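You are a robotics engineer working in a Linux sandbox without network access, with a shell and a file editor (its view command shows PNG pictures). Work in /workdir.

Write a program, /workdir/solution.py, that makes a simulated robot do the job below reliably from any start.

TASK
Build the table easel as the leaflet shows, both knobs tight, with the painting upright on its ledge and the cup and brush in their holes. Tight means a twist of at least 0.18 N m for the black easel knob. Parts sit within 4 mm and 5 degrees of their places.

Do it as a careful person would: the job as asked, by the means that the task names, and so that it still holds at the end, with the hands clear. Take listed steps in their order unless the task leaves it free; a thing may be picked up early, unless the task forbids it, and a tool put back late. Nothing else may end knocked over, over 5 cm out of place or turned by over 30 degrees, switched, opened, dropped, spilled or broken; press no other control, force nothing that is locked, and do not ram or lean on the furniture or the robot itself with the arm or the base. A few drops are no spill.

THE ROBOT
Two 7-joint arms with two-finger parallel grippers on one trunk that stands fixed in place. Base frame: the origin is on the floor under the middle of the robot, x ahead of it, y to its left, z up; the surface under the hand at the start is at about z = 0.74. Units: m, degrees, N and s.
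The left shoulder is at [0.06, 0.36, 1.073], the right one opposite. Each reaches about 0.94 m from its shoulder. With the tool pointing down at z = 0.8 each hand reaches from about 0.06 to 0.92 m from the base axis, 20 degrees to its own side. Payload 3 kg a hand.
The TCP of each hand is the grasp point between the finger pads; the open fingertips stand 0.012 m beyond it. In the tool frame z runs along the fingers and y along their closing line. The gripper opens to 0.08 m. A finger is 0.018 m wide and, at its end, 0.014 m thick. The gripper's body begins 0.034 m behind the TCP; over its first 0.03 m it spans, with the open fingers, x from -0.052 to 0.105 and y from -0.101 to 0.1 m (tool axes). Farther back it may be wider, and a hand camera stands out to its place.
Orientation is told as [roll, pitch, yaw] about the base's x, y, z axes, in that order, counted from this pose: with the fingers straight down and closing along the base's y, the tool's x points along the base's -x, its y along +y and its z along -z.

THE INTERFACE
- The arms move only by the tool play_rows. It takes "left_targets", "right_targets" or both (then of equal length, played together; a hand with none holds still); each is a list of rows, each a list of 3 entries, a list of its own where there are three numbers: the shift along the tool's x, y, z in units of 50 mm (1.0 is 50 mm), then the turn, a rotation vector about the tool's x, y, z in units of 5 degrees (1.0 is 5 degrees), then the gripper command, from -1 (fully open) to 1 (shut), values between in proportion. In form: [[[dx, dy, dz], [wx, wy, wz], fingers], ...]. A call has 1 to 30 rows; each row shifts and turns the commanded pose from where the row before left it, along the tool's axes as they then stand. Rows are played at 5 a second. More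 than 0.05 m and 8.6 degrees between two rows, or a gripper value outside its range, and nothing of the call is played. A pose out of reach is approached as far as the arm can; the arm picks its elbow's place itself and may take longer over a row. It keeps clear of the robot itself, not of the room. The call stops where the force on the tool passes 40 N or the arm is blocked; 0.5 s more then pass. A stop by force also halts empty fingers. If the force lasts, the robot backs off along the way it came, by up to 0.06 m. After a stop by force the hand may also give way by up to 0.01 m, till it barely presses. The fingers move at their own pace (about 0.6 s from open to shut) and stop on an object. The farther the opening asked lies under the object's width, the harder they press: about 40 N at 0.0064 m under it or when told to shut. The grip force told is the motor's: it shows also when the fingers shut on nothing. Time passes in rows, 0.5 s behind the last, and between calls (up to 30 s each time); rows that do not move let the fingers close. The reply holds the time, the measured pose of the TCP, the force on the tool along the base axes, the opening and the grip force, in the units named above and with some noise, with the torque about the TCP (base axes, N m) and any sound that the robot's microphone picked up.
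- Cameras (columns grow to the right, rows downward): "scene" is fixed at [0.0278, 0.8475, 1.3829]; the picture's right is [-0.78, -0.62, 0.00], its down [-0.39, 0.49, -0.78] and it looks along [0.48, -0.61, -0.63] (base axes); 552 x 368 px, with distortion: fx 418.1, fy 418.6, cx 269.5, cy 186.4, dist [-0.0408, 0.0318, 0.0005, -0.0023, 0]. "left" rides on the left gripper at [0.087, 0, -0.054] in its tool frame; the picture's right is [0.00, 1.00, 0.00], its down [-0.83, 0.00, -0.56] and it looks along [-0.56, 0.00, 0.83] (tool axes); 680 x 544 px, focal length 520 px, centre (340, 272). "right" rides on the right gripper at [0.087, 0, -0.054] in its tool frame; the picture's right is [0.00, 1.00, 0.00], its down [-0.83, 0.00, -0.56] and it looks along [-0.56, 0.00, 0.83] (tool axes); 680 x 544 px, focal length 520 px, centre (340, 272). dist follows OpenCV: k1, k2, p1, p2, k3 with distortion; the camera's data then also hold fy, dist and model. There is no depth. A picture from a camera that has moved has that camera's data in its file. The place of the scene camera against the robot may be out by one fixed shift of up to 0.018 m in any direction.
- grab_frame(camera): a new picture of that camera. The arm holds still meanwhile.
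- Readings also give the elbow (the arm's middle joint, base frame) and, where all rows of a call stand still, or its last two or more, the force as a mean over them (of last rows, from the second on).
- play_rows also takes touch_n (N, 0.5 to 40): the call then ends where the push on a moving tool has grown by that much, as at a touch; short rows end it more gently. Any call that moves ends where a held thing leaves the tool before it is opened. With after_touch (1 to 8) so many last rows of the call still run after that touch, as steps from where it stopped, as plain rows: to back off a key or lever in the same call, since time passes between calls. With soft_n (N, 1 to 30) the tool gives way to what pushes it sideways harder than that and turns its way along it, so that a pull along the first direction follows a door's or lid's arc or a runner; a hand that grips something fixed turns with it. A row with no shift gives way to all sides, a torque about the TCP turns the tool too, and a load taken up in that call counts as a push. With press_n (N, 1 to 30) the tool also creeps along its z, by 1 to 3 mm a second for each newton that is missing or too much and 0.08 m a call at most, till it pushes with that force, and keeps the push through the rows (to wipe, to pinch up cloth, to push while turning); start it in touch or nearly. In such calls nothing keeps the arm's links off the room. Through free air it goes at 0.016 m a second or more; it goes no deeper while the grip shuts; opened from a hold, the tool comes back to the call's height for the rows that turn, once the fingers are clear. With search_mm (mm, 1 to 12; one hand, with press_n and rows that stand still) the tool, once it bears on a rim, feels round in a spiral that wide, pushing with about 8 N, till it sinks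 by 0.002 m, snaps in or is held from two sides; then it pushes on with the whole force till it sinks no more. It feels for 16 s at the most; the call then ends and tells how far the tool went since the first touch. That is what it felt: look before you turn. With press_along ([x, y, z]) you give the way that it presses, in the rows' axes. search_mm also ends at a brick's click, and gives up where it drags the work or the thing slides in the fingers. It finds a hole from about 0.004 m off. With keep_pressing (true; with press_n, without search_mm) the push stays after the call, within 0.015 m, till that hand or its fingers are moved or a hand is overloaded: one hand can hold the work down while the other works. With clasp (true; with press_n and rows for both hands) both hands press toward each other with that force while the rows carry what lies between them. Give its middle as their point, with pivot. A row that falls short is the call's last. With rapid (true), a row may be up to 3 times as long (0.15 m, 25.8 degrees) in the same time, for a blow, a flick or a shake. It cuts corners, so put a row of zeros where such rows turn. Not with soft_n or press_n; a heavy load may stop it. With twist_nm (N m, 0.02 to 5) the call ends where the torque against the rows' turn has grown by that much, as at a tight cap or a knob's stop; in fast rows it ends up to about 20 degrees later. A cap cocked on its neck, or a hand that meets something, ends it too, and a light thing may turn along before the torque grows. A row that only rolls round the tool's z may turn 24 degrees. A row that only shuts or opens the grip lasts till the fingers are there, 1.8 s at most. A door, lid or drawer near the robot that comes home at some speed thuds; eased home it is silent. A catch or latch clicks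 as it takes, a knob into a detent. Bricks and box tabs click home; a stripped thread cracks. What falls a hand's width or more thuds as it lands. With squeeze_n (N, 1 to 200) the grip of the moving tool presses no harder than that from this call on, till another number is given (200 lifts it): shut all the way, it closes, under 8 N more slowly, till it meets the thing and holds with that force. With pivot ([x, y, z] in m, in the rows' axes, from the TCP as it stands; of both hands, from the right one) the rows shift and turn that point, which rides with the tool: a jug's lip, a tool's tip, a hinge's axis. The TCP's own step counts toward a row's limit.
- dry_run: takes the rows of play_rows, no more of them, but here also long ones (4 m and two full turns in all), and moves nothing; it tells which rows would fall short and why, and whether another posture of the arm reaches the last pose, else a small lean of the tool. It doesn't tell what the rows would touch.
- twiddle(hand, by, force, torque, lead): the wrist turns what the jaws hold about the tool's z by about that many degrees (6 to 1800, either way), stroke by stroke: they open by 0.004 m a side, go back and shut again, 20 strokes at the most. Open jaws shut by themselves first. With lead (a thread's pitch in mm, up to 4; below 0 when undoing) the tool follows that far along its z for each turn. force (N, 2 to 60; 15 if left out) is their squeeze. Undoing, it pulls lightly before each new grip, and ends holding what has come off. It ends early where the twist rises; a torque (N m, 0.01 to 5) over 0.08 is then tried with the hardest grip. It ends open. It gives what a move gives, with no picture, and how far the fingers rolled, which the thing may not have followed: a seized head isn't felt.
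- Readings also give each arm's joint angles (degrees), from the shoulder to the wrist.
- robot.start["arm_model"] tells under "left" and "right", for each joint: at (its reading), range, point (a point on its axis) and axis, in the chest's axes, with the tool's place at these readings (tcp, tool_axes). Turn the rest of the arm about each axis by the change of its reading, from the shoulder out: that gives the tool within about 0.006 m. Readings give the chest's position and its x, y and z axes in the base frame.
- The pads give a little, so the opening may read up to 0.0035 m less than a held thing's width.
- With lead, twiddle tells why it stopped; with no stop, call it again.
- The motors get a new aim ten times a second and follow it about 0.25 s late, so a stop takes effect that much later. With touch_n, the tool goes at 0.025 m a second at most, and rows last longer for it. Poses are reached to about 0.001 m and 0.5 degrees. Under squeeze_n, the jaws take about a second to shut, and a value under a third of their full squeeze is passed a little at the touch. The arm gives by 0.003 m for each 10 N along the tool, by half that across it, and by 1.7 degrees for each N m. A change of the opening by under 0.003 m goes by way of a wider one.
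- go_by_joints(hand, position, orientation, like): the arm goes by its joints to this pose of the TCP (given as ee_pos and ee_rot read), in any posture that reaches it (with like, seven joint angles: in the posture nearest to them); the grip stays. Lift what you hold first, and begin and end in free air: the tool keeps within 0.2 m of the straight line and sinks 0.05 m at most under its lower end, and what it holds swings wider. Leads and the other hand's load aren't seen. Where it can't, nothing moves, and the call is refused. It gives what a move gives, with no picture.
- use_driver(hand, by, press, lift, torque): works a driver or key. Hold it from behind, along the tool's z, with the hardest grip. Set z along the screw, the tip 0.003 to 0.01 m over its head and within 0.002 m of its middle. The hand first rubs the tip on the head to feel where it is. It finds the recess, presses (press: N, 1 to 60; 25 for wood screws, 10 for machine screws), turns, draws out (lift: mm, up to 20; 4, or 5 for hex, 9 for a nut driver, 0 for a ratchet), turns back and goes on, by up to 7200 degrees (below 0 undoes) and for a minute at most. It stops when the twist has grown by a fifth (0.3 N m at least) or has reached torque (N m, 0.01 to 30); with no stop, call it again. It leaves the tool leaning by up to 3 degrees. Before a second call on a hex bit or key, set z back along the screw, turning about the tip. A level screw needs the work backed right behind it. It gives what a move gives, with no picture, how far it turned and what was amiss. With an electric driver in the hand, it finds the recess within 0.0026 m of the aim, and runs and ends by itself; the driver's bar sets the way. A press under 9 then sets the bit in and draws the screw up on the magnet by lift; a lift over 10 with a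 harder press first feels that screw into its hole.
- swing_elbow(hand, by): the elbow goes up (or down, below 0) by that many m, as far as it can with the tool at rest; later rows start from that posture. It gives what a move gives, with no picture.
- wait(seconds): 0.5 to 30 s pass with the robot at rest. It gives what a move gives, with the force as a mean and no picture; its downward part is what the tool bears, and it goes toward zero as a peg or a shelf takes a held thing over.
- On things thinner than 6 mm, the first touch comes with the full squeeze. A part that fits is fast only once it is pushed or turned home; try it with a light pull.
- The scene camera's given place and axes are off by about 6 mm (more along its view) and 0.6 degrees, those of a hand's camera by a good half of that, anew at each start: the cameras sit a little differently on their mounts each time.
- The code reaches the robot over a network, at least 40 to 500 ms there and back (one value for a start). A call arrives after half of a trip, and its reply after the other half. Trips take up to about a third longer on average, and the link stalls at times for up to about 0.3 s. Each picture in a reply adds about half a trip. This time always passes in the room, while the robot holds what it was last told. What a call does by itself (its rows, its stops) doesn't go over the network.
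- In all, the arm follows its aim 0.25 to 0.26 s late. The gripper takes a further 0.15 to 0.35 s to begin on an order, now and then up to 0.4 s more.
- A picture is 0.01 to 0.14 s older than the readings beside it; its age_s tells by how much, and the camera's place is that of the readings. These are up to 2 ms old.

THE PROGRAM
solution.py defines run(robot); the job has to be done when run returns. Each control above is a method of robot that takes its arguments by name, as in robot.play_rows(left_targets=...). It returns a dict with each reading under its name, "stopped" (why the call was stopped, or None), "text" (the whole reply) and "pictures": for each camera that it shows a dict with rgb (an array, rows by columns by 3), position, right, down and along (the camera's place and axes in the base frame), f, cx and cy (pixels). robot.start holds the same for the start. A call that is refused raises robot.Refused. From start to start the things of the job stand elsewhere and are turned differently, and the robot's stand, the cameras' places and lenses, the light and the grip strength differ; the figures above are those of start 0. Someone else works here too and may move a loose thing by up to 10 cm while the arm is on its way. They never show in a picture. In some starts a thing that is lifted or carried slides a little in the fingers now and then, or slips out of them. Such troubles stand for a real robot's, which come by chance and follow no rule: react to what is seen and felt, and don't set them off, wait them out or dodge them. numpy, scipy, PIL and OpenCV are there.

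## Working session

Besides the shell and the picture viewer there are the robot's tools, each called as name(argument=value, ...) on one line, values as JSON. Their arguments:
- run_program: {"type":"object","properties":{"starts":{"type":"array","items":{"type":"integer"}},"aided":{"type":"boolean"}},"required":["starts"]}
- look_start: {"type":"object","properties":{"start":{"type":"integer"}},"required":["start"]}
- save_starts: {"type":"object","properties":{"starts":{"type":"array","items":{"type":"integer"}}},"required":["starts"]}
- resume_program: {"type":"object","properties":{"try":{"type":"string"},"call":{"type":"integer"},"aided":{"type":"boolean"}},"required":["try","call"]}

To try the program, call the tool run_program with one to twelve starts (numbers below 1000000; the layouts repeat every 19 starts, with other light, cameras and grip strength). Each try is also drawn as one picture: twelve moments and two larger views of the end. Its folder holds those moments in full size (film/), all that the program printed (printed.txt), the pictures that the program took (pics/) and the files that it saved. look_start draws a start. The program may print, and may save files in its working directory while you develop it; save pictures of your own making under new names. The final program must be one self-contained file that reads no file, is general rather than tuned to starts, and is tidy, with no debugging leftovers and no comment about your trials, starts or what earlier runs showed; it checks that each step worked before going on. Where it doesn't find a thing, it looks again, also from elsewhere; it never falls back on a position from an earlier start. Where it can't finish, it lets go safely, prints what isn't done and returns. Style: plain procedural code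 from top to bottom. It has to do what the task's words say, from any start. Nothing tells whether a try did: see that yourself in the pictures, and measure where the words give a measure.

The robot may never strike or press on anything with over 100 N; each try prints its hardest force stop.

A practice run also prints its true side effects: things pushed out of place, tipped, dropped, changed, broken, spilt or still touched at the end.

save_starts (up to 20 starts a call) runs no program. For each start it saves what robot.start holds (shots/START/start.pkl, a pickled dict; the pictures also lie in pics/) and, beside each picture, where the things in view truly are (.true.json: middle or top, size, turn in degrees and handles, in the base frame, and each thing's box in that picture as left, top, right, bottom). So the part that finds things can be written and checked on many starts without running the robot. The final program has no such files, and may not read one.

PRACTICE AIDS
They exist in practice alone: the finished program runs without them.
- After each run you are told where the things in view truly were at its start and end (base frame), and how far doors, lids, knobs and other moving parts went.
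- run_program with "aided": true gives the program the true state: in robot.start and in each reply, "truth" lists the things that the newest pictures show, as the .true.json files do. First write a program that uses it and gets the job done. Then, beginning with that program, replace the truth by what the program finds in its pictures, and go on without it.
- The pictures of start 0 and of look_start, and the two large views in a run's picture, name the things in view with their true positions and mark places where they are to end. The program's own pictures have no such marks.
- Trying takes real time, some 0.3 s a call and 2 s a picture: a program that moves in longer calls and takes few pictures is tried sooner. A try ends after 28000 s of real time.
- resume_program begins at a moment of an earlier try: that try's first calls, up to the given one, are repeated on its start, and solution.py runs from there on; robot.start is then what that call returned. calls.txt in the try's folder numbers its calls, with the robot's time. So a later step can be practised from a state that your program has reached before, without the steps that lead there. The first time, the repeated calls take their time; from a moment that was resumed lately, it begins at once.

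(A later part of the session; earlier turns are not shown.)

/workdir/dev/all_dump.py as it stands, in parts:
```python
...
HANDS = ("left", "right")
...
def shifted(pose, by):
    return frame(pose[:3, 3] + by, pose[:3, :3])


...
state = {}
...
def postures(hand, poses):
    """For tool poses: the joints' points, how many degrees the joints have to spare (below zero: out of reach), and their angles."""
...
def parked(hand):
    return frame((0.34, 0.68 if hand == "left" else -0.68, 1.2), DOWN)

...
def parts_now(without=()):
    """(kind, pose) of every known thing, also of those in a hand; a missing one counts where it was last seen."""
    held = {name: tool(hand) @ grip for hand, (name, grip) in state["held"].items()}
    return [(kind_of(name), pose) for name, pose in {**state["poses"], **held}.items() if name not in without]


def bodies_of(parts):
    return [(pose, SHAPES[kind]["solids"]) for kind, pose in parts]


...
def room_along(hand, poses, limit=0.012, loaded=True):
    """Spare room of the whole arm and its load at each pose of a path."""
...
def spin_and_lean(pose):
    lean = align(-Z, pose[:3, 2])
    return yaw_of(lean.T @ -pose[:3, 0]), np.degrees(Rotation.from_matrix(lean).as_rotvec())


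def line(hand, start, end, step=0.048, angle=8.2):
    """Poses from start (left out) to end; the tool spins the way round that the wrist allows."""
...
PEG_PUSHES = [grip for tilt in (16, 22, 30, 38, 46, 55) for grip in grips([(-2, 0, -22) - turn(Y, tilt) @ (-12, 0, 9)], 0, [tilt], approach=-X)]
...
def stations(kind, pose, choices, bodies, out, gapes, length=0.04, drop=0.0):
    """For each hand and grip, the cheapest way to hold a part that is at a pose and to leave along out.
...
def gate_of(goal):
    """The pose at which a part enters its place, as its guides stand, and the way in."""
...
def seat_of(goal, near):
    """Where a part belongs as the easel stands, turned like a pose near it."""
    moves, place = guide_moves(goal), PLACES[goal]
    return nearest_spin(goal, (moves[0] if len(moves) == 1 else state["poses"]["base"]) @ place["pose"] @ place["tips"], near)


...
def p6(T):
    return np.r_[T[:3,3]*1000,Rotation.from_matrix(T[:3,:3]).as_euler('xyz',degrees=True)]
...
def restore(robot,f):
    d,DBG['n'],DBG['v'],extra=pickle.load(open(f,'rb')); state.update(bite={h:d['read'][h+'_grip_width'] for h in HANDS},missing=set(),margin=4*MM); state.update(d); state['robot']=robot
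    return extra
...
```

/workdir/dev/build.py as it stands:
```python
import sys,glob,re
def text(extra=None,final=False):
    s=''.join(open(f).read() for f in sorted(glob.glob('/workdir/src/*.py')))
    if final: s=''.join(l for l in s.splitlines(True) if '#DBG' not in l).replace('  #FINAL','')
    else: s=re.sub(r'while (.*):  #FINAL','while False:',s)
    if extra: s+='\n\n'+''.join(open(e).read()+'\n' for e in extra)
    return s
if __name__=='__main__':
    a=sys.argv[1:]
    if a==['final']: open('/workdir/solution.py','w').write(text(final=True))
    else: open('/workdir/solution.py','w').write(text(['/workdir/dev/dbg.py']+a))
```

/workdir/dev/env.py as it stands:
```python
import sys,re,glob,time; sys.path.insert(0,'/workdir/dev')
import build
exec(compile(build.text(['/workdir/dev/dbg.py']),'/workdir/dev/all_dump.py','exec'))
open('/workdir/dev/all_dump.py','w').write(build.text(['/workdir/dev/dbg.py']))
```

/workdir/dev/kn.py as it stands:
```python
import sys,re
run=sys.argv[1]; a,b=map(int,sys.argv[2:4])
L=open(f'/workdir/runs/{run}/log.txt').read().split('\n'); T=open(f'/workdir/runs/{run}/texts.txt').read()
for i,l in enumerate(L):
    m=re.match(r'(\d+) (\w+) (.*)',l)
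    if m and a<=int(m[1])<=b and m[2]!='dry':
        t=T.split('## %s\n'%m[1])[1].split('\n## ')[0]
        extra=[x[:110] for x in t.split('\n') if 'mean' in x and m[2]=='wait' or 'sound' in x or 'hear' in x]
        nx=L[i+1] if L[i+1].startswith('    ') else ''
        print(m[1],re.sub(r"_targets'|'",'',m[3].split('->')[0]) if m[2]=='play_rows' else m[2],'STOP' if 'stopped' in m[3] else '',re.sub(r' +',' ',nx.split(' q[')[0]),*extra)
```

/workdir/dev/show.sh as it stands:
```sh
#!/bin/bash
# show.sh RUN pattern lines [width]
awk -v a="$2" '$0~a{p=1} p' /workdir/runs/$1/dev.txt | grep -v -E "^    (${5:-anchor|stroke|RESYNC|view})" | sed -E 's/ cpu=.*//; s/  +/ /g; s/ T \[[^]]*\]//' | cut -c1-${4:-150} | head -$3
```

```bash
cd /workdir/dev && ./show.sh 045_start38 "done brace right" 150 150 "anchor|stroke|RESYNC" | grep -v "hop \[" | cut -c1-140; grep -c "hop" ../runs/045_start38/dev.txt
```

```text
== call 331 done brace right t=541
 view 60 56 doubt 0.59
 view 61 55 doubt 0.41
 look_at peg 1 0.87 [-0.2 -0.15 -0.35 0. -0.51 0.24]
 plan 5.0 peg 1 right [ 8.7 0. -12. 180. 90. 0. ] relay drop 0
 last look 0.98 [0.52 1.07 0.53]
 pick peg 1 width 12.7 [-0.44 0.58 -0.2 0.11 -0.08 0.04] dz -0.0 3.0
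 put_down peg 1 [ 1.7 1.09 1.4 -0. -0.2 0.24]
== call 363 relay peg left t=594
 view 63 42 doubt 0.61
 view 64 41 doubt 0.41
 look_at peg 1 0.92 [-0.35 -0.93 0.09 0.02 -1.3 -1.59]
 plan 2.0 peg 1 left [ 9.9 0. -18.7 0. -62. 0. ] drop 0
 last look 0.83 [ 0.05 -0.31 -0.3 ]
 pick peg 1 width 12.8 [ 0.63 -0.02 -0.05 0.03 0.2 0.09] dz 0.3 1.75
 ERR peg left [-0.7 -0.1 0.3] [-3.6 0.6 0.5]
 view 67 20 doubt 1.97
 view 68 19 doubt 0.74
 view 69 18 doubt 0.56
 refit upright left 0.92 [-1.67 1.39 0. -0.34 -0.25 0.77]
 load peg 1 0.88 [-0.03 1.23 0.14 0.08 -2.03 -0.18] 76 76 64 66
 ERR peg left [-1. -0.7 0.3] [-1.9 0.9 0.5]
 slide [-113.55 23.63 62.32 89.53 -59.89 91.21] F [-2.8 0.06 0. ] w12.8 STOP
 slide [-113.24 23.92 62.92 89.53 -59.89 91.21] F [-1.39 0.43 0. ] w12.8 STOP
 slide [-113.25 23.82 62.72 89.53 -59.89 91.21] F [-2.41 -0.55 0. ] w12.8 STOP
 home [-113.25 23.82 62.72 89.53 -59.89 91.21] F [-2.41 -0.55 0. ] w12.8 STOP
 pushed 5 [-112.78 23.73 62.65 89.96 -59.92 90.88] F [-6.69 0.45 -0.2 ] w12.8 
 pushed 5 [-112.77 23.33 62.78 89.77 -59.95 91.05] F [-4.51 -0.5 -0.6 ] w12.8 
 pushed 8 [-112.17 23.92 63.15 89.96 -59.92 90.88] F [-7.21 -0.34 0.1 ] w12.8 
 pushed 11 [-107.16 23.96 63.43 90.01 -60.01 90.98] F [-9.99 0.43 1.3 ] w12.8 
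peg left: the peg does not go in
== call 411 trouble t=675
 ERR peg left [-0.3 -1.5 -0.3] [-7. -0. 0.5]
 view 72 20 doubt 2.26
 view 73 19 doubt 0.59
 view 74 18 doubt 0.57
 refit upright left 0.92 [-1.5 1.18 0. -0.54 -0.39 0.07]
 load peg 1 0.84 [ 0.36 -0.08 -0.41 -0.16 -0.54 0.27] 74 70 75 67
 ERR peg left [-1.1 -1.3 0.1] [-2.1 1.4 0.5]
 slide [-113.36 24.51 62.01 88.61 -59.74 91.21] F [-2.3 -0.37 0.4 ] w12.8 STOP
 slide [-113.36 24.51 62.11 88.61 -59.74 91.21] F [-1.7 -0.18 0.1 ] w12.8 STOP
 slide [-113.26 24.61 62.21 88.61 -59.74 91.21] F [-2.3 0.33 -0.4 ] w12.8 STOP
 home [-113.26 24.61 62.21 88.61 -59.74 91.21] F [-2.3 0.33 -0.4 ] w12.8 STOP
 pushed 5 [-113.08 24.62 62.24 89.04 -59.77 90.88] F [-5.4 0.17 -1.3 ] w12.8 
peg left: the peg does not go in
== call 439 trouble t=716
 ERR peg left [-1.3 -1.3 0.1] [-2.1 1.4 0.5]
 view 77 21 doubt 1.97
 view 78 20 doubt 0.75
 view 79 19 doubt 0.56
 refit upright left 0.93 [-1.19 0.86 0.01 -0.75 -0.58 0.04]
 load peg 1 0.78 [ 0.07 0.04 -0.12 -0.08 0.41 0.13] 65 74 58 68
 ERR peg left [-0.3 -0.8 0.1] [-2.3 1.1 0.5]
 slide [-112.73 24.16 62.54 88.37 -60.11 91.41] F [-1.6 -0.08 0.2 ] w12.8 STOP
 slide [-111.83 23.85 63.14 88.37 -60.11 91.41] F [-0.1 0.2 0.4] w12.8 STOP
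 slide [-111.73 24.15 63.04 88.37 -60.11 91.41] F [-0.8 -0.09 1.3 ] w12.8 STOP
 home [-111.73 24.15 63.04 88.37 -60.11 91.41] F [-0.8 -0.09 1.3 ] w12.8 STOP
 pushed 5 [-96.63 24.14 62.44 88.37 -60.11 91.41] F [-0.21 -0.9 -0. ] w12.8 
 view 81 108 doubt 0.84
 view 82 107 doubt 0.51
 TRUE peg left [-2.62 0.72 0. ] yaw 72.0 tilt 92 base err [ 0.03 -1.22 -0.41]
 seat 1.0 mm 2.6 deg 0.91 0.93 [ 0.25 0.1 -0.08 -1.8 1.89 -0.03]
== call 475 done peg left t=766
 view 83 54 doubt 0.62
 view 84 53 doubt 0.41
 look_at peg 2 0.84 [-0.43 0.74 0.29 -0. -0.61 0.73]
 plan 5.1 peg 2 right [ 8.7 0. -12. 0. -90. 0. ] relay drop 0
 last look 0.83 [-0.07 0.08 -0.03]
 pick peg 2 width 12.5 [-0.08 0.6 -0.15 -0.29 0.28 0.13] dz -0.1 3.75
 put_down peg 2 [1.78 1.25 0.2 0. 0.1 0.23]
== call 507 relay peg right t=824
 view 86 30 doubt 0.60
 view 87 29 doubt 0.40
 look_at peg 2 0.96 [ 1.07 1.74 -0.16 -0. -0.06 0.4 ]
 plan 2.6 peg 2 left [ 10. 0. -16.6 0. -70. 0. ] drop 0
 last look 0.93 [ 0.49 0.25 -0.4 ]
 pick peg 2 width 12.8 [-0.72 0.07 0.06 -0.13 0.04 -0.19] dz 0.3 2.5
 ERR peg right [0.2 0.6 0.2] [ 2.8 -0.8 0.5]
 view 90 4 doubt 2.01
 view 91 3 doubt 1.90
 view 92 2 doubt 1.89
 refit upright right 0.86 [-2.08 -0.31 0. 0.15 0.08 0.67]
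 load peg 2 0.90 [ 0.91 -1.68 1.79 0.29 0.36 -0.75] 8 3 3 64
 ERR peg right [-2. -1. -2.1] [ 0.3 -0.1 0.5]
 slide [113.03 22.14 62.11 89.96 -67.69 -89.95] F [ 1.02 0.47 -0.6 ] w12.8 STOP
 slide [113.05 22.81 61.81 89.99 -67.78 -89.95] F [ 1.27 -0.94 -0.1 ] w12.8 STOP
 slide [113. 22.88 61.94 90.52 -67.76 -90.63] F [ 1.33 0.86 -0.5 ] w12.8 STOP
 home [113. 22.88 61.94 90.52 -67.76 -90.63] F [ 1.33 0.86 -0.5 ] w12.8 STOP
 pushed 5 [112.36 23.01 62.58 90.09 -68.07 -89.84] F [ 4.99 -0.36 -1.3 ] w12.8 
 pushed 5 [112.36 23.11 62.68 90.09 -68.07 -89.84] F [4.81 0.25 0.4 ] w12.8 
 pushed 8 [111.97 22.66 62.85 90.35 -68.05 -90.19] F [ 7.38 -0.73 0.4 ] w12.8 
 pushed 11 [106.84 22.28 63.89 90.06 -67.97 -90.04] F [8.92 0.52 1.5 ] w12.8 
peg right: the peg does not go in
== call 557 trouble t=902
 ERR peg right [-1.6 -1.2 -1.7] [ 4.3 -0.2 0.5]
 view 95 7 doubt 2.20
 view 96 6 doubt 2.11
 view 97 5 doubt 1.88
 refit upright right 0.92 [-2.12 -0.16 0. 0.22 0.12 -0.12]
 load peg 2 0.84 [-0.18 -0.67 0.03 0.04 0.28 -0.09] 6 0 7 69
 ERR peg right [-1.7 -1.8 -2.7] [-0.5 -0.2 0.5]
 slide [112.78 22.47 63.74 90.7 -59.91 -90.35] F [2.65 1.31 0.1 ] w12.8 STOP
 slide [112.84 21.91 64.04 91.29 -59.85 -91.26] F [2.44 1.02 0.1 ] w12.8 STOP
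 slide [112.6 22.75 63.54 90.6 -60.21 -90.68] F [ 1.7 0.04 -0.4 ] w12.8 STOP
 home [112.6 22.75 63.54 90.6 -60.21 -90.68] F [ 1.7 0.04 -0.4 ] w12.8 STOP
 pushed 5 [112.19 22.61 63.86 90.63 -59.72 -90.55] F [ 5.59 -0.49 -0.3 ] w12.8 
 pushed 5 [112.2 22.61 63.75 90.67 -59.81 -90.65] F [ 3.71 0.18 -0. ] w12.8 
 pushed 8 [111.6 21.97 63.92 90.86 -59.8 -90.92] F [8.62 0.41 0.2 ] w12.8 
 pushed 11 [107.59 21.66 64.83 90.83 -59.7 -91.02] F [10.14 0.96 1.8 ] w12.8 
peg right: the peg does not go in
== call 588 trouble t=948
 put_down peg 2 [-0.24 -1.68 1.67 0.3 -0.21 0.1 ]
Not done: peg right, ledge placed, slat low, slat middle, slat high, rail placed, knob left, peg left, knob right, painting placed, brush pl
5
```

```bash
cd /workdir/dev && cat > t_err.py <<'E'
import re,glob,sys,numpy as np,collections
np.set_printoptions(precision=1,suppress=True,linewidth=200)
rows=collections.defaultdict(list)
for f in sorted(glob.glob('/workdir/runs/%s*/dev.txt'%sys.argv[1])):
    L=open(f).read().split('\n'); last=None
    for i,l in enumerate(L):
        if l.startswith('    ERR'):
            v=[np.array([float(x) for x in g.split()]) for g in re.findall(r'\[([^\]]*)\]',l)]
            kind=l.split()[1]
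            if L[i-1].startswith(('    load','    stud')):
                n=L[i-1].split(']')[-1].split()
                hops=0
                for m in L[i+1:]:
                    if m.startswith(('    hop','    touch','    stud [')): hops+=1
                    if not m.startswith('    ') or m.startswith('    ERR'): break
                rows[kind].append((f.split('start')[1].split('/')[0],last if kind!='knob' else v,v,n,hops))
            else: last=v
for k,r in rows.items():
    if len(sys.argv)>2 and k not in sys.argv[2:]: continue
    b=np.array([x[1][0]-np.nanmean(x[1][1:],0) for x in r]); a=np.array([x[2][0]-np.nanmean(x[2][1:],0) for x in r])
    b0=np.array([x[1][0] for x in r]); a0=np.array([x[2][0] for x in r])
    rms=lambda e:np.sqrt(np.nanmean(e**2,0))
    print(k,len(r),'part before',rms(b0),'after',rms(a0),'| rel before',rms(b),'after',rms(a),'tries',np.mean([x[4] for x in r]).round(2))
    if len(sys.argv)>2:
        for x,p,q in zip(r,b,a): print('  ',x[0],x[1][0],'->',x[2][0],'rel',q,*x[3],'hops',x[4])
E
python3 t_err.py 045 2>/dev/null; python3 t_err.py 045 peg upright 2>/dev/null
```

```text
upright 26 part before [3.9 0.3 0.8] after [1.3 0.7 0.7] | rel before [3.8 1.1 0.8] after [1.5 0.8 0.7] tries 1.31
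brace 21 part before [0.3 0.7 0.9] after [1.  1.  0.5] | rel before [1.  1.  0.9] after [0.8 0.6 0.5] tries 1.05
peg 26 part before [1.3 0.8 0.8] after [1.3 1.  1.2] | rel before [3.1 1.4 1. ] after [1.3 1.2 1.3] tries 1.46
ledge 10 part before [0.7 0.3 3.1] after [1.2 0.8 1.1] | rel before [1.3 0.7 2.8] after [0.7 0.4 0.7] tries 4.8
slat 26 part before [1.5 0.4 3.4] after [1.2 1.  0.7] | rel before [1.3 0.8 3.4] after [1.  0.6 0.8] tries 2.0
rail 12 part before [0.9 0.8 1.5] after [0.9 0.9 0.8] | rel before [1.4 1.1 1.5] after [0.6 0.4 1. ] tries 8.58
knob 15 part before [0.7 0.7 1.3] after [0.7 0.7 1.3] | rel before [0.7 1.2 1.4] after [0.7 1.2 1.4] tries 1.0
painting 7 part before [0.9 0.4 0.8] after [1.1 1.9 0.5] | rel before [1.2 1.4 0.8] after [1.5 2.  0.5] tries 1.0
brush 8 part before [0.2 0.8 0.6] after [0.9 1.  0.5] | rel before [1.4 1.2 0.6] after [1.5 0.7 0.5] tries 1.0
cup 7 part before [0.3 0.7 0.6] after [0.5 0.8 1.4] | rel before [2.2 1.6 0.6] after [0.6 0.9 1.4] tries 1.0
upright 26 part before [3.9 0.3 0.8] after [1.3 0.7 0.7] | rel before [3.8 1.1 0.8] after [1.5 0.8 0.7] tries 1.31
   38 [-0.8  0.2 -1.4] -> [ 0.2 -0.1 -1.2] rel [ 0.2  0.6 -1.2] 47 hops 1
   38 [ 1.1 -0.2 -1.1] -> [-0.4 -0.1  1.1] rel [-1.   1.2  1.1] 302 300 269 210 hops 1
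   39 [ 0.4 -0.1  1.1] -> [ 0.2 -0.1 -0.1] rel [-0.5 -0.3 -0.1] 281 283 331 240 hops 1
   39 [ 3.5  0.1 -0.9] -> [ 0.8  0.6 -0.3] rel [-0.4  1.2 -0.3] 342 288 272 222 hops 1
   40 [-0.7 -0.4  0.2] -> [ 0.4 -0.  -0.2] rel [ 0.   1.1 -0.2] 295 291 203 50 hops 1
   40 [-0.8  0.3  0.5] -> [-0.2 -0.7  0.5] rel [-0.2  1.1  0.5] 348 311 345 226 hops 1
   41 [-1.  -0.1 -0.7] -> [-3.2  0.  -0.5] rel [-3.7 -0.6 -0.5] 43 hops 3
   41 [-4.7 -0.2 -0.2] -> [-3.   0.  -0.1] rel [-3.5 -0.6 -0.1] 27 hops 3
   41 [-4.2  0.5 -0.2] -> [-3.4  0.2 -0.2] rel [-3.9 -0.4 -0.2] 37 hops 3
   41 [-4.4 -0.3 -0.6] -> [-2.4 -0.3 -0.6] rel [-2.9 -0.9 -0.6] 39 hops 3
   42 [-0.4  0.3  0.4] -> [ 0.6  1.4 -0.1] rel [ 1.1 -0.2 -0.1] 339 27 hops 1
   42 [-0.3 -0.3 -0. ] -> [0.3 1.5 0.6] rel [0.  0.2 0.6] 307 271 288 250 hops 1
   43 [ 0.4 -0.3 -0.8] -> [-0.4  0.6 -0.1] rel [-0.4 -0.3 -0.1] 305 211 212 281 hops 1
   43 [-1.  -0.4 -1.3] -> [-0.3  0.8 -1.2] rel [-1.6  1.3 -1.2] 276 312 316 240 hops 1
   44 [-0.7 -0.3  1.4] -> [0.4 1.4 1.2] rel [-0.2  0.2  1.2] 94 hops 1
   44 [-0.7 -0.6  0.3] -> [0.7 1.1 0.4] rel [-1.   0.   0.4] 306 306 299 225 hops 1
   45 [17.5  0.8  0.5] -> [ 1.  -0.2  0.7] rel [-0.2  0.2  0.7] 238 205 274 180 hops 1
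   45 [-0.2  0.   0.2] -> [-0.3 -0.8  1. ] rel [-0.1  0.9  1. ] 307 295 292 230 hops 1
   46 [-0.   0.4  0.4] -> [-0.2 -0.2  0.8] rel [-0.3  0.   0.8] 307 287 301 256 hops 1
   46 [-1.1 -0.3  0.7] -> [-0.4 -0.5  0.5] rel [0.5 0.1 0.5] 285 289 356 232 hops 1
   47 [-1.6 -0.1  0. ] -> [ 1.1 -0.1 -0.1] rel [ 0.4  0.7 -0.1] 85 hops 1
   47 [1.1 0.5 0.6] -> [ 0.6 -0.6  0.5] rel [-0.1  1.   0.5] 306 303 301 228 hops 1
   48 [-1.   0.1  1.1] -> [ 0.9 -0.1 -0.8] rel [-0.7 -1.  -0.8] 348 353 98 hops 1
   48 [ 0.3 -0.   0.4] -> [0.9 0.3 0.4] rel [-0.9 -1.3  0.4] 325 304 357 56 hops 1
   49 [0.2 0.  1.1] -> [ 0.8 -0.6  0.9] rel [ 0.7 -1.7  0.9] 98 hops 1
   49 [ 0.3 -0.4  0.1] -> [0.4 0.7 0.3] rel [ 0.1 -0.3  0.3] 282 202 187 212 hops 1
peg 26 part before [1.3 0.8 0.8] after [1.3 1.  1.2] | rel before [3.1 1.4 1. ] after [1.3 1.2 1.3] tries 1.46
   38 [-0.7 -0.1  0.3] -> [-1.  -0.7  0.3] rel [ 0.9 -1.6 -0.2] 76 76 64 66 hops 1
   38 [-0.3 -1.5 -0.3] -> [-1.1 -1.3  0.1] rel [ 1.  -2.7 -0.4] 74 70 75 67 hops 1
   38 [-1.3 -1.3  0.1] -> [-0.3 -0.8  0.1] rel [ 2.  -1.9 -0.4] 65 74 58 68 hops 1
   38 [0.2 0.6 0.2] -> [-2.  -1.  -2.1] rel [-2.3 -0.9 -2.6] 8 3 3 64 hops 1
   38 [-1.6 -1.2 -1.7] -> [-1.7 -1.8 -2.7] rel [-1.2 -1.6 -3.2] 6 0 7 69 hops 1
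   39 [-0.8  1.3 -1.3] -> [-0.8  0.3 -0.1] rel [-1.5 -0.3 -0.6] 56 33 60 57 hops 2
   39 [ 0.7 -0.4  0.3] -> [ 0.6 -0.   0.4] rel [ 0.8 -0.1 -0.1] 60 42 62 63 hops 1
   40 [-0.4  0.1  0.8] -> [3.2 1.7 1. ] rel [3.8 2.4 0.5] 57 47 63 73 hops 1
   40 [3.7 2.  0.8] -> [ 0.4 -0.7 -0.1] rel [-0.1  0.4 -0.6] 67 66 66 62 hops 1
   40 [0.9 0.1 0.5] -> [ 1.  -2.2  1.1] rel [-1.2 -0.5  0.6] 58 35 60 66 hops 5
   42 [-0.7 -0.2  0. ] -> [ 0.6 -0.8 -0.1] rel [ 0.7 -1.5 -0.6] 74 65 46 65 hops 1
   42 [-1.7  0.2 -0.6] -> [-1.9  0.4 -0.3] rel [-0.3 -1.2 -0.8] 8 7 3 61 hops 1
   43 [-1.1 -0.6 -0.7] -> [-0.7  0.2 -0.3] rel [-0.3  0.  -0.8] 76 58 63 65 hops 1
   43 [-0.1  0.3 -0. ] -> [1.7 0.8 0.4] rel [ 0.2  1.3 -0.1] 71 75 68 64 hops 1
   44 [-2.   0.6  1.3] -> [-1.6  1.3 -0.1] rel [-0.5 -0.3 -0.6] 73 63 64 69 hops 1
   44 [-1.7 -0.   1. ] -> [ 2.2  0.2 -1.5] rel [-0.2 -1.6 -2. ] 63 57 23 62 hops 1
   45 [-1.6 -1.  -2.1] -> [ 0.5 -0.7  0.3] rel [ 0.5  0.  -0.2] 72 34 70 63 hops 1
   45 [ 1.1 -0.  -0.5] -> [ 0.9 -1.4 -2.3] rel [ 0.1  0.1 -2.8] 2 0 0 66 hops 1
   46 [-0.1 -0.3  0.2] -> [-0.4 -0.   0.7] rel [-0.3  0.1  0.2] 49 65 62 64 hops 1
   46 [ 1.5  0.  -0.1] -> [ 0.6 -0.9  0.7] rel [-0.1  0.2  0.2] 63 55 63 67 hops 3
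   47 [ 0.2 -0.3  0.2] -> [ 1.2  0.1 -0. ] rel [ 0.4  0.8 -0.5] 55 59 44 63 hops 4
   47 [ 1.4 -0.7  0.4] -> [ 1.3 -1.1  1.2] rel [0.9 0.1 0.7] 7 25 3 65 hops 2
   48 [-1.5 -0.2 -0.2] -> [ 0.2  0.1 -2.4] rel [ 0.3 -0.5 -2.9] 74 54 65 65 hops 2
   48 [-0.9 -0.4  0.4] -> [0.4 1.2 1.5] rel [-3.4  1.   1. ] 64 39 39 67 hops 1
   49 [0.1 0.4 0. ] -> [-0.5  0.7 -0.1] rel [ 0.7 -0.1 -0.6] 69 36 63 62 hops 1
   49 [ 0.8  1.1 -1.4] -> [ 0.7 -0.3 -1.4] rel [ 0.6 -1.5 -1.9] 63 60 56 61 hops 1
```

```bash
cd /workdir/dev && ./show.sh 045_start39 "done knob left" 40 170; ./show.sh 045_start48 "done cup" 40 170; python3 kn.py 045_start39 1085 1117 | cut -c1-220;  python3 kn.py 045_start48 1450 1476 | cut -c1-220
```

```text
== call 1093 done knob left t=1772
 press_peg peg left right 0.5
 peg left 0.0 F [-0.9 -0.09 0.1 ] w0.0 STOP
 TRUE peg left [0.38 0.67 0. ] yaw 86.0 tilt 92 base err [ 0.82 -0.72 -0.11]
== call 1102 pressed peg left t=1792
 press_peg peg right left 0.5
== call 1106 detour t=1801
== call 1106 no way t=1801
peg right: there is no clear way for the left hand
== call 1106 trouble t=1801
 press_peg peg right left 0.5
== call 1109 detour t=1812
== call 1109 no way t=1812
peg right: there is no clear way for the left hand
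== call 1109 trouble t=1812
 press_peg peg right left 0.4
== call 1112 detour t=1822
== call 1112 no way t=1822
peg right: there is no clear way for the left hand
== call 1112 trouble t=1822
 press_peg peg right left 0.4
== call 1115 detour t=1832
== call 1115 no way t=1832
peg right: there is no clear way for the left hand
== call 1115 trouble t=1832
Not done: peg right, knob right, peg left, painting placed, brush placed, cup placed
== call 1453 done cup placed t=2654
 press_peg peg left left 0.6
 peg left -0.8 F [-1.09 0.17 0.8 ] w0.0 STOP
 TRUE peg left [ 0.02 0.05 -0. ] yaw 88.0 tilt 92 base err [0.16 1.46 0.42]
== call 1463 pressed peg left t=2681
 press_peg peg right left 0.5
 peg left -0.4 F [-0.03 -0.5 -1. ] w0.0 STOP
 TRUE peg right [ 0.34 0.99 -0. ] yaw -83.0 tilt 92 base err [0.16 1.46 0.42]
== call 1472 pressed peg right t=2703
== call 1476 no way t=2718
Stopped: there is no clear way back for the left hand
The easel is built.
1085 {right: 13}    right [471.3 200.2 970.9] [-0.2, 0.2, -25.0] F[-1.0, -0.3, 0.5] T[0.03, 0.03, -0.01] w26.8 g11
1086 {right: 7}    right [472.8 198.9 971.1] [0.2, 0.0, 111.0] F[0.9, -1.3, -1.1] T[0.01, 0.04, -0.02] w35.9 g0
1087 twiddle   right [472.3 199.4 971.4] [0.6, 0.2, 143.2] F[-0.3, 0.1, -0.4] T[0.01, -0.02, 0.01] w41.9 g0
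1088 twiddle   right [472.1 199.4 971.2] [0.3, 0.0, 135.1] F[0.3, -0.8, -0.7] T[0.0, -0.02, -0.02] w41.0 g0
1089 {right: 1}    right [472.1 199.4 971.3] [0.3, 0.0, 135.1] F[0.2, -0.3, 0.6] T[-0.01, 0.02, 0.01] w45.3 g0
1090 {right: 3}    right [ 473.4 200.4 1001.3] [0.3, 0.0, 135.1] F[0.9, -0.6, 0.6] T[0.01, 0.03, -0.03] w45.3 g0
1092 {right: 14}    right [ 445.1 171.4 1106.6] [-0.2, 4.3, 47.9] F[0.3, -0.6, -0.9] T[-0.01, 0.01, 0.02] w45.3 g0
1093 grab_frame  
1094 {right: 1}    right [ 445. 171.4 1106.4] [-0.2, 4.3, 48.2] F[0.2, -0.7, -0.3] T[0.01, 0.02, 0.03] w0.0 g32
1096 {right: 25}    right [403.4 198.8 809.3] [32.0, 19.4, -167.8] F[0.0, 1.0, 0.5] T[0.02, -0.04, -0.02] w0.0 g32
1097 {right: 1}    right [409.2 200.2 807.6] [31.9, 19.3, -167.9] F[-0.2, -0.9, -1.4] T[-0.01, 0.01, 0.0] w0.0 g32
1098 {right: 1}    right [408.5 201.1 807.7] [31.9, 19.4, -167.9] F[-0.6, 0.5, -0.4] T[0.01, -0.03, -0.02] w0.0 g32
1099 {right: 1}    right [407.4 200.6 807.7] [31.9, 19.4, -167.9] F[0.1, -0.3, -0.2] T[0.01, 0.02, 0.02] w0.0 g32
1100 {right: 30, touch_n: 3}    right [428. 201.2 807.2] [31.9, 19.3, -167.9] F[-0.6, 0.1, -0.1] T[-0.01, 0.01, 0.01] w0.0 g31
1101 {right: 10, touch_n: 3}  STOP  right [428.8 200.9 806.6] [31.9, 19.4, -167.9] F[-0.9, -0.1, 0.1] T[0.01, 0.01, -0.02] w0.0 g32
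1102 {right: 3}    right [413.5 201.3 807. ] [31.9, 19.4, -167.9] F[1.0, -0.1, 0.4] T[0.02, -0.01, 0.01] w0.0 g32
1104 {right: 30}    right [ 353. -571.4 1199.1] [-4.6, -1.4, 23.6] F[-0.4, -1.1, -0.7] T[0.0, 0.0, -0.05] w0.0 g32
1105 {right: 3}    right [ 343.9 -681.2 1196.4] [-0.2, 0.0, 0.0] F[0.2, 0.3, 0.0] T[0.0, 0.0, -0.04] w0.0 g31
1106 {left: 1}    left [ 342.4 676.7 1201.3] [0.2, 0.2, -0.1] F[1.4, 0.3, 0.6] T[-0.04, 0.0, 0.03] w0.0 g32
1107 {right: 1}    right [ 344. -681.5 1195.9] [-0.2, 0.0, 0.0] F[0.0, -0.3, 1.1] T[0.0, 0.01, -0.01] w9.9 g0
1108 {left: 1}    left [ 342.4 676.7 1201.3] [0.3, 0.2, -0.1] F[-0.5, 0.4, -0.9] T[-0.05, 0.0, 0.0] w10.2 g0
1109 {left: 1}    left [ 342.4 676.7 1201.3] [0.2, 0.2, -0.1] F[-0.4, 0.1, 0.2] T[0.06, -0.01, -0.03] w0.1 g32
1110 {right: 1}    right [ 344. -681.5 1195.9] [-0.2, 0.0, 0.0] F[0.9, 0.2, -0.5] T[0.02, 0.01, 0.02] w20.0 g0
1111 {left: 1}    left [ 342.4 676.7 1201.3] [0.3, 0.2, -0.1] F[0.0, 0.2, 0.7] T[0.01, 0.0, 0.01] w10.2 g0
1112 {left: 1}    left [ 342.4 676.7 1201.3] [0.2, 0.2, -0.1] F[0.0, 0.5, -0.8] T[0.01, -0.04, -0.02] w0.3 g32
1113 {right: 1}    right [ 344. -681.5 1195.9] [-0.2, 0.0, 0.0] F[-0.3, -0.2, 0.0] T[0.0, -0.01, 0.0] w30.0 g0
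1114 {left: 1}    left [ 342.4 676.7 1201.3] [0.2, 0.2, -0.1] F[1.1, -1.0, 0.6] T[0.01, 0.0, -0.04] w9.8 g0
1115 {left: 1}    left [ 342.4 676.7 1201.3] [0.2, 0.2, -0.1] F[-0.1, -0.2, 0.5] T[-0.02, -0.03, 0.0] w0.0 g31
1116 {right: 1}    right [ 344. -681.5 1195.9] [-0.2, 0.0, 0.0] F[0.7, -0.7, -0.2] T[0.0, -0.01, -0.01] w40.2 g0
1117 {left: 1}    left [ 342.4 676.7 1201.3] [0.2, 0.2, -0.1] F[-0.1, -0.5, 0.6] T[0.04, -0.01, -0.03] w10.2 g0
1450 grab_frame  
1452 {right: 21}    right [ 421.6 -141. 847.6] [43.8, -12.1, 79.6] F[0.0, 0.7, -0.7] T[-0.01, -0.04, 0.0] w52.0 g0
1453 grab_frame  
1455 {right: 20}    right [ 339.3 -680.9 1198.1] [0.2, -0.2, -0.2] F[-0.9, 0.0, -0.2] T[0.0, 0.01, 0.01] w52.0 g0
1456 go_by_joints   right [ 340.5 -679.7 1200.6] [0.0, -0.2, -0.2] F[0.2, 0.3, -0.3] T[-0.01, -0.01, 0.01] w52.0 g0
1457 {left: 1}    left [ 339.5 678.3 1199. ] [-0.2, 0.3, 0.1] F[-0.7, 0.1, -0.1] T[-0.02, 0.03, -0.01] w0.0 g27
1459 {left: 22}    left [405.5 183.8 807.1] [32.0, 18.7, 104.4] F[-0.3, -0.4, 0.1] T[-0.01, 0.0, 0.04] w0.0 g26
1460 {left: 1}    left [406.5 184.5 808.3] [31.7, 18.7, 104.3] F[0.4, 0.8, -0.1] T[-0.01, -0.01, -0.02] w0.0 g26
1461 {left: 30, touch_n: 3}    left [405.5 164.2 807.3] [31.7, 18.7, 104.3] F[-0.4, 0.4, -0.1] T[-0.02, 0.0, 0.0] w0.0 g27
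1462 {left: 10, touch_n: 3}  STOP  left [405.8 161.9 807.5] [31.7, 18.7, 104.3] F[0.1, 1.1, 0.8] T[0.03, -0.03, -0.01] w0.0 g27
1463 {left: 4}    left [406.8 176.7 806.8] [31.7, 18.7, 104.3] F[0.9, 0.3, -0.3] T[0.01, 0.02, -0.02] w0.0 g27
1464 {left: 1}    left [406.8 176.5 806.7] [31.7, 18.7, 104.3] F[-0.5, 0.0, -0.3] T[0.01, 0.05, 0.0] w0.0 g26
1466 {left: 30}    left [ 424.9 -118.6 1016. ] [-31.5, 18.5, -97.7] F[0.2, 0.7, 0.0] T[-0.01, 0.03, 0.03] w0.0 g26
1467 {left: 5}    left [ 424.6 -120.4 809.3] [-31.6, 18.5, -97.7] F[0.4, 0.6, 0.7] T[0.0, 0.0, 0.0] w0.0 g27
1468 {left: 1}    left [ 423.5 -120.2 808.6] [-31.5, 18.5, -97.7] F[-0.5, -0.5, -0.9] T[-0.01, -0.06, -0.01] w0.0 g27
1469 {left: 1}    left [ 424.2 -119.1 807.7] [-31.5, 18.5, -97.7] F[-0.6, 0.4, -0.1] T[-0.03, 0.0, -0.03] w0.0 g26
1470 {left: 30, touch_n: 3}    left [421.1 -98. 805.1] [-31.5, 18.5, -97.7] F[-0.1, 0.1, 0.1] T[-0.01, -0.03, -0.03] w0.0 g26
1471 {left: 10, touch_n: 3}  STOP  left [421. -97.4 805.3] [-31.5, 18.5, -97.7] F[-0.5, 0.0, -1.0] T[0.04, -0.04, -0.01] w0.0 g26
1472 {left: 4}    left [ 420.9 -112. 804.1] [-31.5, 18.5, -97.7] F[-0.7, 0.4, 1.0] T[0.0, -0.01, 0.0] w0.0 g27
1473 {right: 1}    right [ 339.9 -680.4 1200.5] [0.0, -0.3, -0.2] F[0.9, -0.3, 0.5] T[-0.01, -0.03, -0.01] w62.1 g0
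1474 {left: 1}    left [ 421. -112. 804.2] [-31.5, 18.5, -97.7] F[0.1, 0.8, 0.5] T[-0.03, 0.04, -0.03] w10.2 g0
1475 {left: 11, touch_n: 8}    left [ 421.4 -114. 844.1] [-31.5, 18.5, -97.7] F[-0.4, -0.2, 0.8] T[0.02, 0.03, 0.0] w10.2 g0
1476 {left: 11, touch_n: 8}    left [ 420.6 -114.3 882.2] [-31.5, 18.5, -97.7] F[1.4, -0.4, 0.2] T[0.01, -0.03, -0.02] w10.2 g0
```

```bash
cd /workdir/dev && export OMP_NUM_THREADS=1 OPENBLAS_NUM_THREADS=1 && cat t_way.py; cat > t_a.py <<'E'
from env import *
for f in ('045_start39/c1106','045_start48/c1476'):
    ex=restore(None,'/workdir/runs/%s.pkl'%f)
    hand='left'
    if 'end' in ex: end=ex['end']
    else:
        goal='peg right';P=state['poses']
        seat, way = seat_of(goal, P[goal]), gate_of(goal)[1]
        found = stations("peg", seat, PEG_PUSHES, bodies_of(parts_now([goal])), -way, [0], 0.02)
        print([[round(r[0],2) for r in found[h]] for h in HANDS])
        (cost, at, _, _), hand = min(((row, hand) for hand in HANDS for row in found[hand]), key=lambda option: option[0][0])
        end=shifted(at,-0.022*way)
    low=min(end,state['aim'][hand],key=lambda p:p[2,3])
    print(p6(low),spin_and_lean(low))
    for r in (0,.05,.1,.15,.2,.25,.3,.35,.4):
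        p=shifted(low,r*Z); print(r,room_along(hand,[p]),postures(hand,p[None])[1:])
    top=shifted(low,(1.2-low[2,3])*Z)
    L=np.array(line(hand,parked(hand),top,0.05,10)); print(room_along(hand,L)*1000, postures(hand,L)[1], postures(hand,L)[2][:,6])
E
python3 t_a.py
```

```text
from env import *
def parts_room(hand,poses):
    poses=np.array(poses); load=state['held'].get(hand); bodies=bodies_of(parts_now(load[:1] if load else ())); mate=arm_bodies(other(hand))
    points,spare,ang=postures(hand,poses); spine=spine_points(points,poses)
    ap=(np.linalg.norm(spine[:,5:,None]-spine_now(other(hand)),axis=-1)-ARM_SPACING)
    ld=distances(bodies+mate,carried(poses,apply(load[1],SHAPES[kind_of(load[0])]['skin'])),0.012).min(1) if load else np.ones(len(poses))*0.012
    print('pos | spin lean | finger palm mate link load spare apart')
    for p,r in zip(poses,np.column_stack([finger_room(poses,opening(hand),bodies)*1000,palm_room(poses,bodies)*1000,(distances(mate,carried(poses,PALM_SKIN[::3]),0.032,False).min(1)-0.02)*1000,
      (distances(bodies,spine[:,5:17],0.012+LINK_RADIUS).min(1)-LINK_RADIUS)*1000,ld*1000,spare,ap.min((1,2))*1000])): print((p[:3,3]*1000).round(),np.r_[spin_and_lean(p)].round(),r.round(1))
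def explain(hand,end,rise=0.12):
    start=state['aim'][hand]; top=max(start[2,3],end[2,3])+rise
    c=[start,shifted(start,Z*(top-start[2,3])),shifted(end,Z*(top-end[2,3])),end]
    parts_room(hand,[start]+[p for a,b in zip(c,c[1:]) for p in line(hand,a,b,0.06,30)])
if __name__=='__main__':
    ex=restore(None,'../runs/'+sys.argv[1]); explain(ex['hand'],ex['end'])
[[np.float64(0.85), np.float64(1.57), np.float64(0.54), np.float64(2.22), np.float64(0.69), np.float64(0.56), np.float64(3.47), np.float64(3.41), inf, inf, inf, inf], [inf, inf, inf, inf, inf, inf, inf, inf, inf, inf, inf, inf]]
[ 711.1   205.64  806.75 -148.22  -19.14  169.24] (np.float64(-5.263495395675813), array([-28.57,  22.84,   0.  ]))
0 [0.01] (array([42.4]), array([[ -2.67,  54.34,  11.46,  76.4 ,  21.86,  72.29, -10.38]]))
0.05 [0.01] (array([43.71]), array([[-2.8 , 49.25, 11.29, 77.71, 22.4 , 75.73, -8.96]]))
0.1 [0.01] (array([43.64]), array([[-2.91, 44.93, 11.17, 77.64, 22.83, 79.73, -7.3 ]]))
0.15 [0.01] (array([42.19]), array([[-3.05, 41.44, 11.14, 76.19, 23.16, 84.24, -5.36]]))
0.2 [0.01] (array([39.27]), array([[-3.24, 38.87, 11.25, 73.27, 23.41, 89.23, -3.13]]))
0.25 [0.01] (array([34.66]), array([[-3.49, 37.39, 11.61, 68.66, 23.58, 94.74, -0.52]]))
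0.3 [0.01] (array([27.84]), array([[ -3.82,  37.35,  12.39,  61.84,  23.63, 100.91,   2.64]]))
0.35 [0.01] (array([17.26]), array([[ -4.08,  39.64,  13.94,  51.26,  23.36, 108.31,   6.79]]))
0.4 [-0.42] (array([-90.]), array([[ -3.02,  50.19,  18.75,  26.37,  20.89, 120.85,  14.56]]))
[ 12.  12.  12.  12.  12.  12.  12.  12.  12.  12.  12.  12. -24.] [46.58 48.38 50.82 53.92 57.68 60.76 62.92 62.69 55.73 47.57 37.65 24.48 -4.71] [-36.08 -32.04 -28.29 -24.83 -21.63 -18.62 -15.69 -12.68  -9.42  -5.71  -1.29   4.2   13.43]
[ 420.6 -114.3  882.2 -148.5  -18.5   82.3] (np.float64(-92.44034974262381), array([20.71, 29.5 ,  0.  ]))
0 [0.01] (array([46.94]), array([[ 36.91,  44.56,  17.27,  80.94,  -1.51,  90.6 , -38.84]]))
0.05 [0.01] (array([45.53]), array([[ 36.41,  40.93,  18.05,  79.53,  -0.79,  95.58, -38.39]]))
0.1 [0.01] (array([42.65]), array([[ 36.18,  38.17,  18.65,  76.65,  -0.08, 101.13, -37.87]]))
0.15 [0.01] (array([38.11]), array([[ 36.3 ,  36.42,  18.99,  72.11,   0.57, 107.3 , -37.23]]))
0.2 [0.01] (array([31.43]), array([[ 36.93,  35.98,  19.  ,  65.43,   1.13, 114.27, -36.41]]))
0.25 [0.01] (array([21.35]), array([[ 38.4 ,  37.53,  18.52,  55.35,   1.61, 122.57, -35.3 ]]))
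0.3 [-0.01] (array([-1.01]), array([[ 42.33,  45.8 ,  17.1 ,  32.99,   1.66, 136.23, -33.46]]))
0.35 [-0.42] (array([-90.]), array([[ 40.05,  41.19,  20.79,  35.69,   1.26, 137.6 , -31.1 ]]))
0.4 [-0.42] (array([-90.]), array([[ 42.63,  47.86,  23.8 ,  17.51,  -0.86, 147.95, -27.24]]))
[  12.   12.   12.   12.   12.   12.   12.   12.   12.   12.   12.   12.   12.   12.   12. -422.] [ 41.13  37.96  35.96  35.11  35.42  36.87  39.41  43.04  47.73  53.52  53.21  50.88  49.3   45.1   28.16 -90.  ] [-39.53 -38.74 -37.87 -36.88 -35.82 -34.79 -33.91 -33.24 -32.79 -32.5  -32.25 -31.96 -31.68 -31.64 -32.13 -32.75]
```

```bash
cd /workdir/dev && ./show.sh 045_start43 "done knob right" 40 190; echo; ./show.sh 045_start44 "done brace left" 60 190
```

```text
== call 1136 done knob right t=2310
 press_peg peg left left 0.5
 peg left 1.5 F [-0.17 -0.14 -0.1 ] w0.0 STOP
 TRUE peg left [-0.32 -0.67 0. ] yaw 91.0 tilt 92 base err [2.77 0.61 0.38]
== call 1143 pressed peg left t=2328
 press_peg peg right left 0.4
 peg left 3.6 F [ 1.72 0.45 -0.1 ] w0.0 STOP
 peg left 3.1 F [ 1.19 -1.28 -0.7 ] w0.0 STOP
 TRUE peg right [ 3.85 0.8 -1. ] yaw -91.0 tilt 93 base err [2.77 0.61 0.38]
 TRUE peg right [ 3.85 0.8 -1. ] yaw -91.0 tilt 93 base err [0.88 0.61 0.51]
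 seat 4.6 mm 2.5 deg 0.83 0.82 [-1.07 0.84 -2.49 2.6 0.46 0.01]
== call 1157 done peg right t=2356
 look_at painting 0.99 [ 0.8 1.46 -0.96 0.03 -0.04 -0.19]
 plan 0.0 painting right [ 0. 0. 153.5 180. 0. 0. ] drop 0
 last look 0.99 [0.09 1.06 0.2 ]
 pick painting width 3.2 [-0.59 -0.15 0.04 0.09 -0.2 0.15] dz 0.0 0.0
 ERR painting placed [0.4 0.2 0.5] [0.9 0.6 0. ]
 load painting 0.91 [-1.09 0.54 0.78 -2.07 0.64 0.86] 94 75 95 233
 ERR painting placed [-0.1 -4.1 -0.2] [2. 0.6 0. ]
 hop [0. 0.] [ -0.01 -14.12 83.72 -4.27 -0.09 0.21] F [-0.64 0.28 -0.7 ] w3.2 
 home [ 0.35 -14.65 81.9 -4.17 -0.19 0.2 ] F [-0.97 0.53 -0. ] w3.2 STOP
 TRUE painting placed [ 15.44 -87.95 -128.82] yaw 5.0 tilt 101 base err [3.01 0.25 0.29]
 seat 1.2 mm 0.4 deg 0.15 0.17 [-0.01 -1.15 -0.82 -0.15 0.27 0.3 ]
 TRUE painting placed [ 15.44 -87.95 -128.82] yaw 5.0 tilt 101 base err [1.23 1.15 0.26]
 seat 2.0 mm 0.7 deg 0.13 0.07 [-0.21 -0.73 -0.65 -0.11 0.61 0.2 ]
painting placed: the painting is not where it was
== call 1212 trouble t=2467
 find painting placed astray 0.80 [622.41 -3.58 752.24 -79.21 -0.59 27.92] [([0.587, 0.061, 0.766], 28.0, 101)]
 look_at painting placed astray 0.99 [ 0.31 0.58 0.13 -0.33 0.1 0.07]
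painting placed: no grip suits the painting
== call 1231 trouble t=2504
 look_at painting placed astray 0.98 [-0.02 0. 0.22 -0.01 0.01 -0. ]
painting placed: no grip suits the painting
== call 1241 trouble t=2523
 look_at painting placed astray 0.99 [-0.76 0.02 -0.04 0.07 -0.4 0.05]
painting placed: no grip suits the painting
== call 1252 trouble t=2546
 look_at painting placed astray 0.99 [ 0.63 -0.04 -0.28 -0.07 0.4 -0.04]
painting placed: no grip suits the painting
== call 1262 trouble t=2568

== call 298 done brace left t=534
 look_at brace 2 0.29 [-0.32 2.19 -1.46 -0.76 -0.17 0.42]
brace right: the brace is not where it was
== call 304 trouble t=541
 find brace 2 0.28 [ 517.99 434.76 750. -166.38 -83.09 85.82] [([0.163, 0.066, 0.051], -166.0, 90), ([0.548, 0.219, 0.776], -87.0, 0)]
 find brace 2 0.29 [ 250.9 102.23 770.71 -103.57 -73.99 -43.07] [([0.163, 0.066, 0.051], -166.0, 90), ([0.548, 0.219, 0.776], -87.0, 0)]
brace right: no brace is to be found
== call 344 trouble t=596
 find brace 2 0.19 [356.6 410.2 753.28 -37.99 85.81 147.18] [([0.163, 0.066, 0.051], -166.0, 90), ([0.548, 0.219, 0.776], -87.0, 0)]
 find brace 2 0.28 [ 273.91 135.81 763.09 -0.06 -0.1 -179.44] [([0.162, 0.066, 0.051], -166.0, 90), ([0.548, 0.219, 0.776], -87.0, 0)]
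brace right: no brace is to be found
== call 383 trouble t=652
GAVE UP brace right
 look_at peg 2 0.82 [ 1.48 -0.45 1.13 0.01 -1.27 -2.11]
 plan 3.3 peg 2 left [ 9.9 0. -18.7 0. -62. 0. ] drop 0
 last look 0.88 [-0.5 -0.43 -0.42]
 pick peg 2 width 12.9 [ 0.32 0.51 0.35 -0.05 0.01 0.05] dz 0.2 2.75
 ERR peg left [-2. 0.6 1.3] [-1.5 2.3 0.5]
 refit upright left 0.98 [ 0.14 0.42 0. -0.12 -0.4 -0.25]
 load peg 2 0.92 [ 0.38 -1.31 0.71 0.02 -2.15 0. ] 73 63 64 69
 ERR peg left [-1.6 1.3 -0.1] [-1.1 1.6 0.5]
 hop [0. 0.] [-109.57 23.19 61.89 88.78 -60.12 90.72] F [-0.08 0.5 0.1 ] w12.9 
 slide [-99.58 22.74 62.1 88.78 -60.12 90.72] F [-0.58 0.53 -0.2 ] w12.9 
 home [-93.36 23.25 62.36 88.98 -60.09 90.55] F [-2.15 -1. -0.2 ] w12.9 
 pushed 5 [-93.06 23.76 62.52 89.22 -60.15 90.39] F [-4.83 -0.48 -0. ] w12.9 
 TRUE peg left [ 0.07 1.05 -0. ] yaw -81.0 tilt 93 base err [ 0.12 1.21 -0.29]
 seat 0.3 mm 2.3 deg 0.94 0.93 [ 0.29 0.09 0.56 -1.27 1.92 -0.02]
== call 440 done peg left t=755
 look_at peg 1 0.96 [-1.01 1.57 -0.53 0. 0.97 0.54]
 plan 4.8 peg 1 left [ 8.7 0. -12. 180. 90. 0. ] relay drop 0
 last look 0.94 [ 0.08 -0.87 0.7 ]
 pick peg 1 width 12.8 [-0.43 -0.23 -0.71 0.1 -0.03 0.19] dz 0.1 3.0
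 put_down peg 1 [-0.5 -0.55 0.41 0.1 0.3 0.39]
== call 466 relay peg right t=802
 look_at peg 1 0.89 [ 1.52 0.63 -0.19 -0. -2.64 0. ]
 plan 2.4 peg 1 left [ 10. 0. -16.6 0. -70. 0. ] drop 0
 last look 0.94 [-0.91 -0.35 0.07]
 pick peg 1 width 12.9 [-0.25 0.12 0.01 -0.14 -0.04 0.1 ] dz 0.2 2.0
 ERR peg right [-1.7 -0. 1. ] [0.8 2.1 0.5]
 refit upright right 0.96 [-1.1 0.29 -0. 0.1 0.24 0.13]
 load peg 1 0.78 [-4.02 -0.97 0.6 0.06 -1.5 -0.11] 63 57 23 62
 ERR peg right [ 2.2 0.2 -1.5] [2.4 1.8 0.5]
 hop [0. 0.] [111.74 22. 61.55 90.6 -60.59 -90.13] F [ 0.02 0.4 -1. ] w12.9 STOP
 slide [101.01 21.6 61.35 90.6 -60.59 -90.13] F [ 0.52 0.38 -1.1 ] w12.9 
 home [ 93.36 22.26 61.22 90.84 -60.66 -90.41] F [ 3.3 -0.15 -0.5 ] w12.9 
 pushed 5 [ 93.19 22.3 61.4 91.04 -60.64 -90.68] F [ 5.18 -0.54 -0.2 ] w12.9 
 TRUE peg right [ 0.28 -0.01 -0. ] yaw -84.0 tilt 93 base err [-0.06 -0.51 -0.16]
 seat 0.9 mm 3.6 deg 0.98 0.98 [ 0.43 -0.32 1.6 1.21 3.46 0.04]
== call 519 done peg right t=880
 look_at ledge 0.92 [-0.35 -0.66 0.08 0.08 0.01 -0.48]
 plan 3.5 ledge left [ 0. -43. 26.5 180. 0. 180. ] drop 0
 last look 0.86 [-0.64 -0.39 0.71]
 pick ledge width 5.7 [-0.34 0.22 -0.23 0.24 0.2 -0.03] dz 0.0 0.0
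 ERR ledge placed [-0.8 0.1 6.2] [-0.7 -0.1 0.5] [ 0.4 -0.4 0.5]
 refit upright left 0.92 [ 0.15 0.48 0. -0. -0.47 -0.57]
 refit upright right 0.94 [-0.92 0.37 -0. -0.06 0.33 1.08]
 load ledge 0.94 [-1.53 1.21 3.21 3.67 -0.01 -0.07] 421 499 384 77
 ERR ledge placed [0.9 0.7 1.2] [0.3 1. 0.5] [1.2 0.3 0.5]
 hop [0. 0.] [ -1.56 21.79 204.3 -0.15 -2.31 -0.44] F [-0.51 -0.28 -1.5 ] w5.5 STOP
 hop [0. 0.] [ -0.1 22.12 195.36 0.05 -2.41 -0.45] F [-0. -0.1 0.5] w5.5 
```

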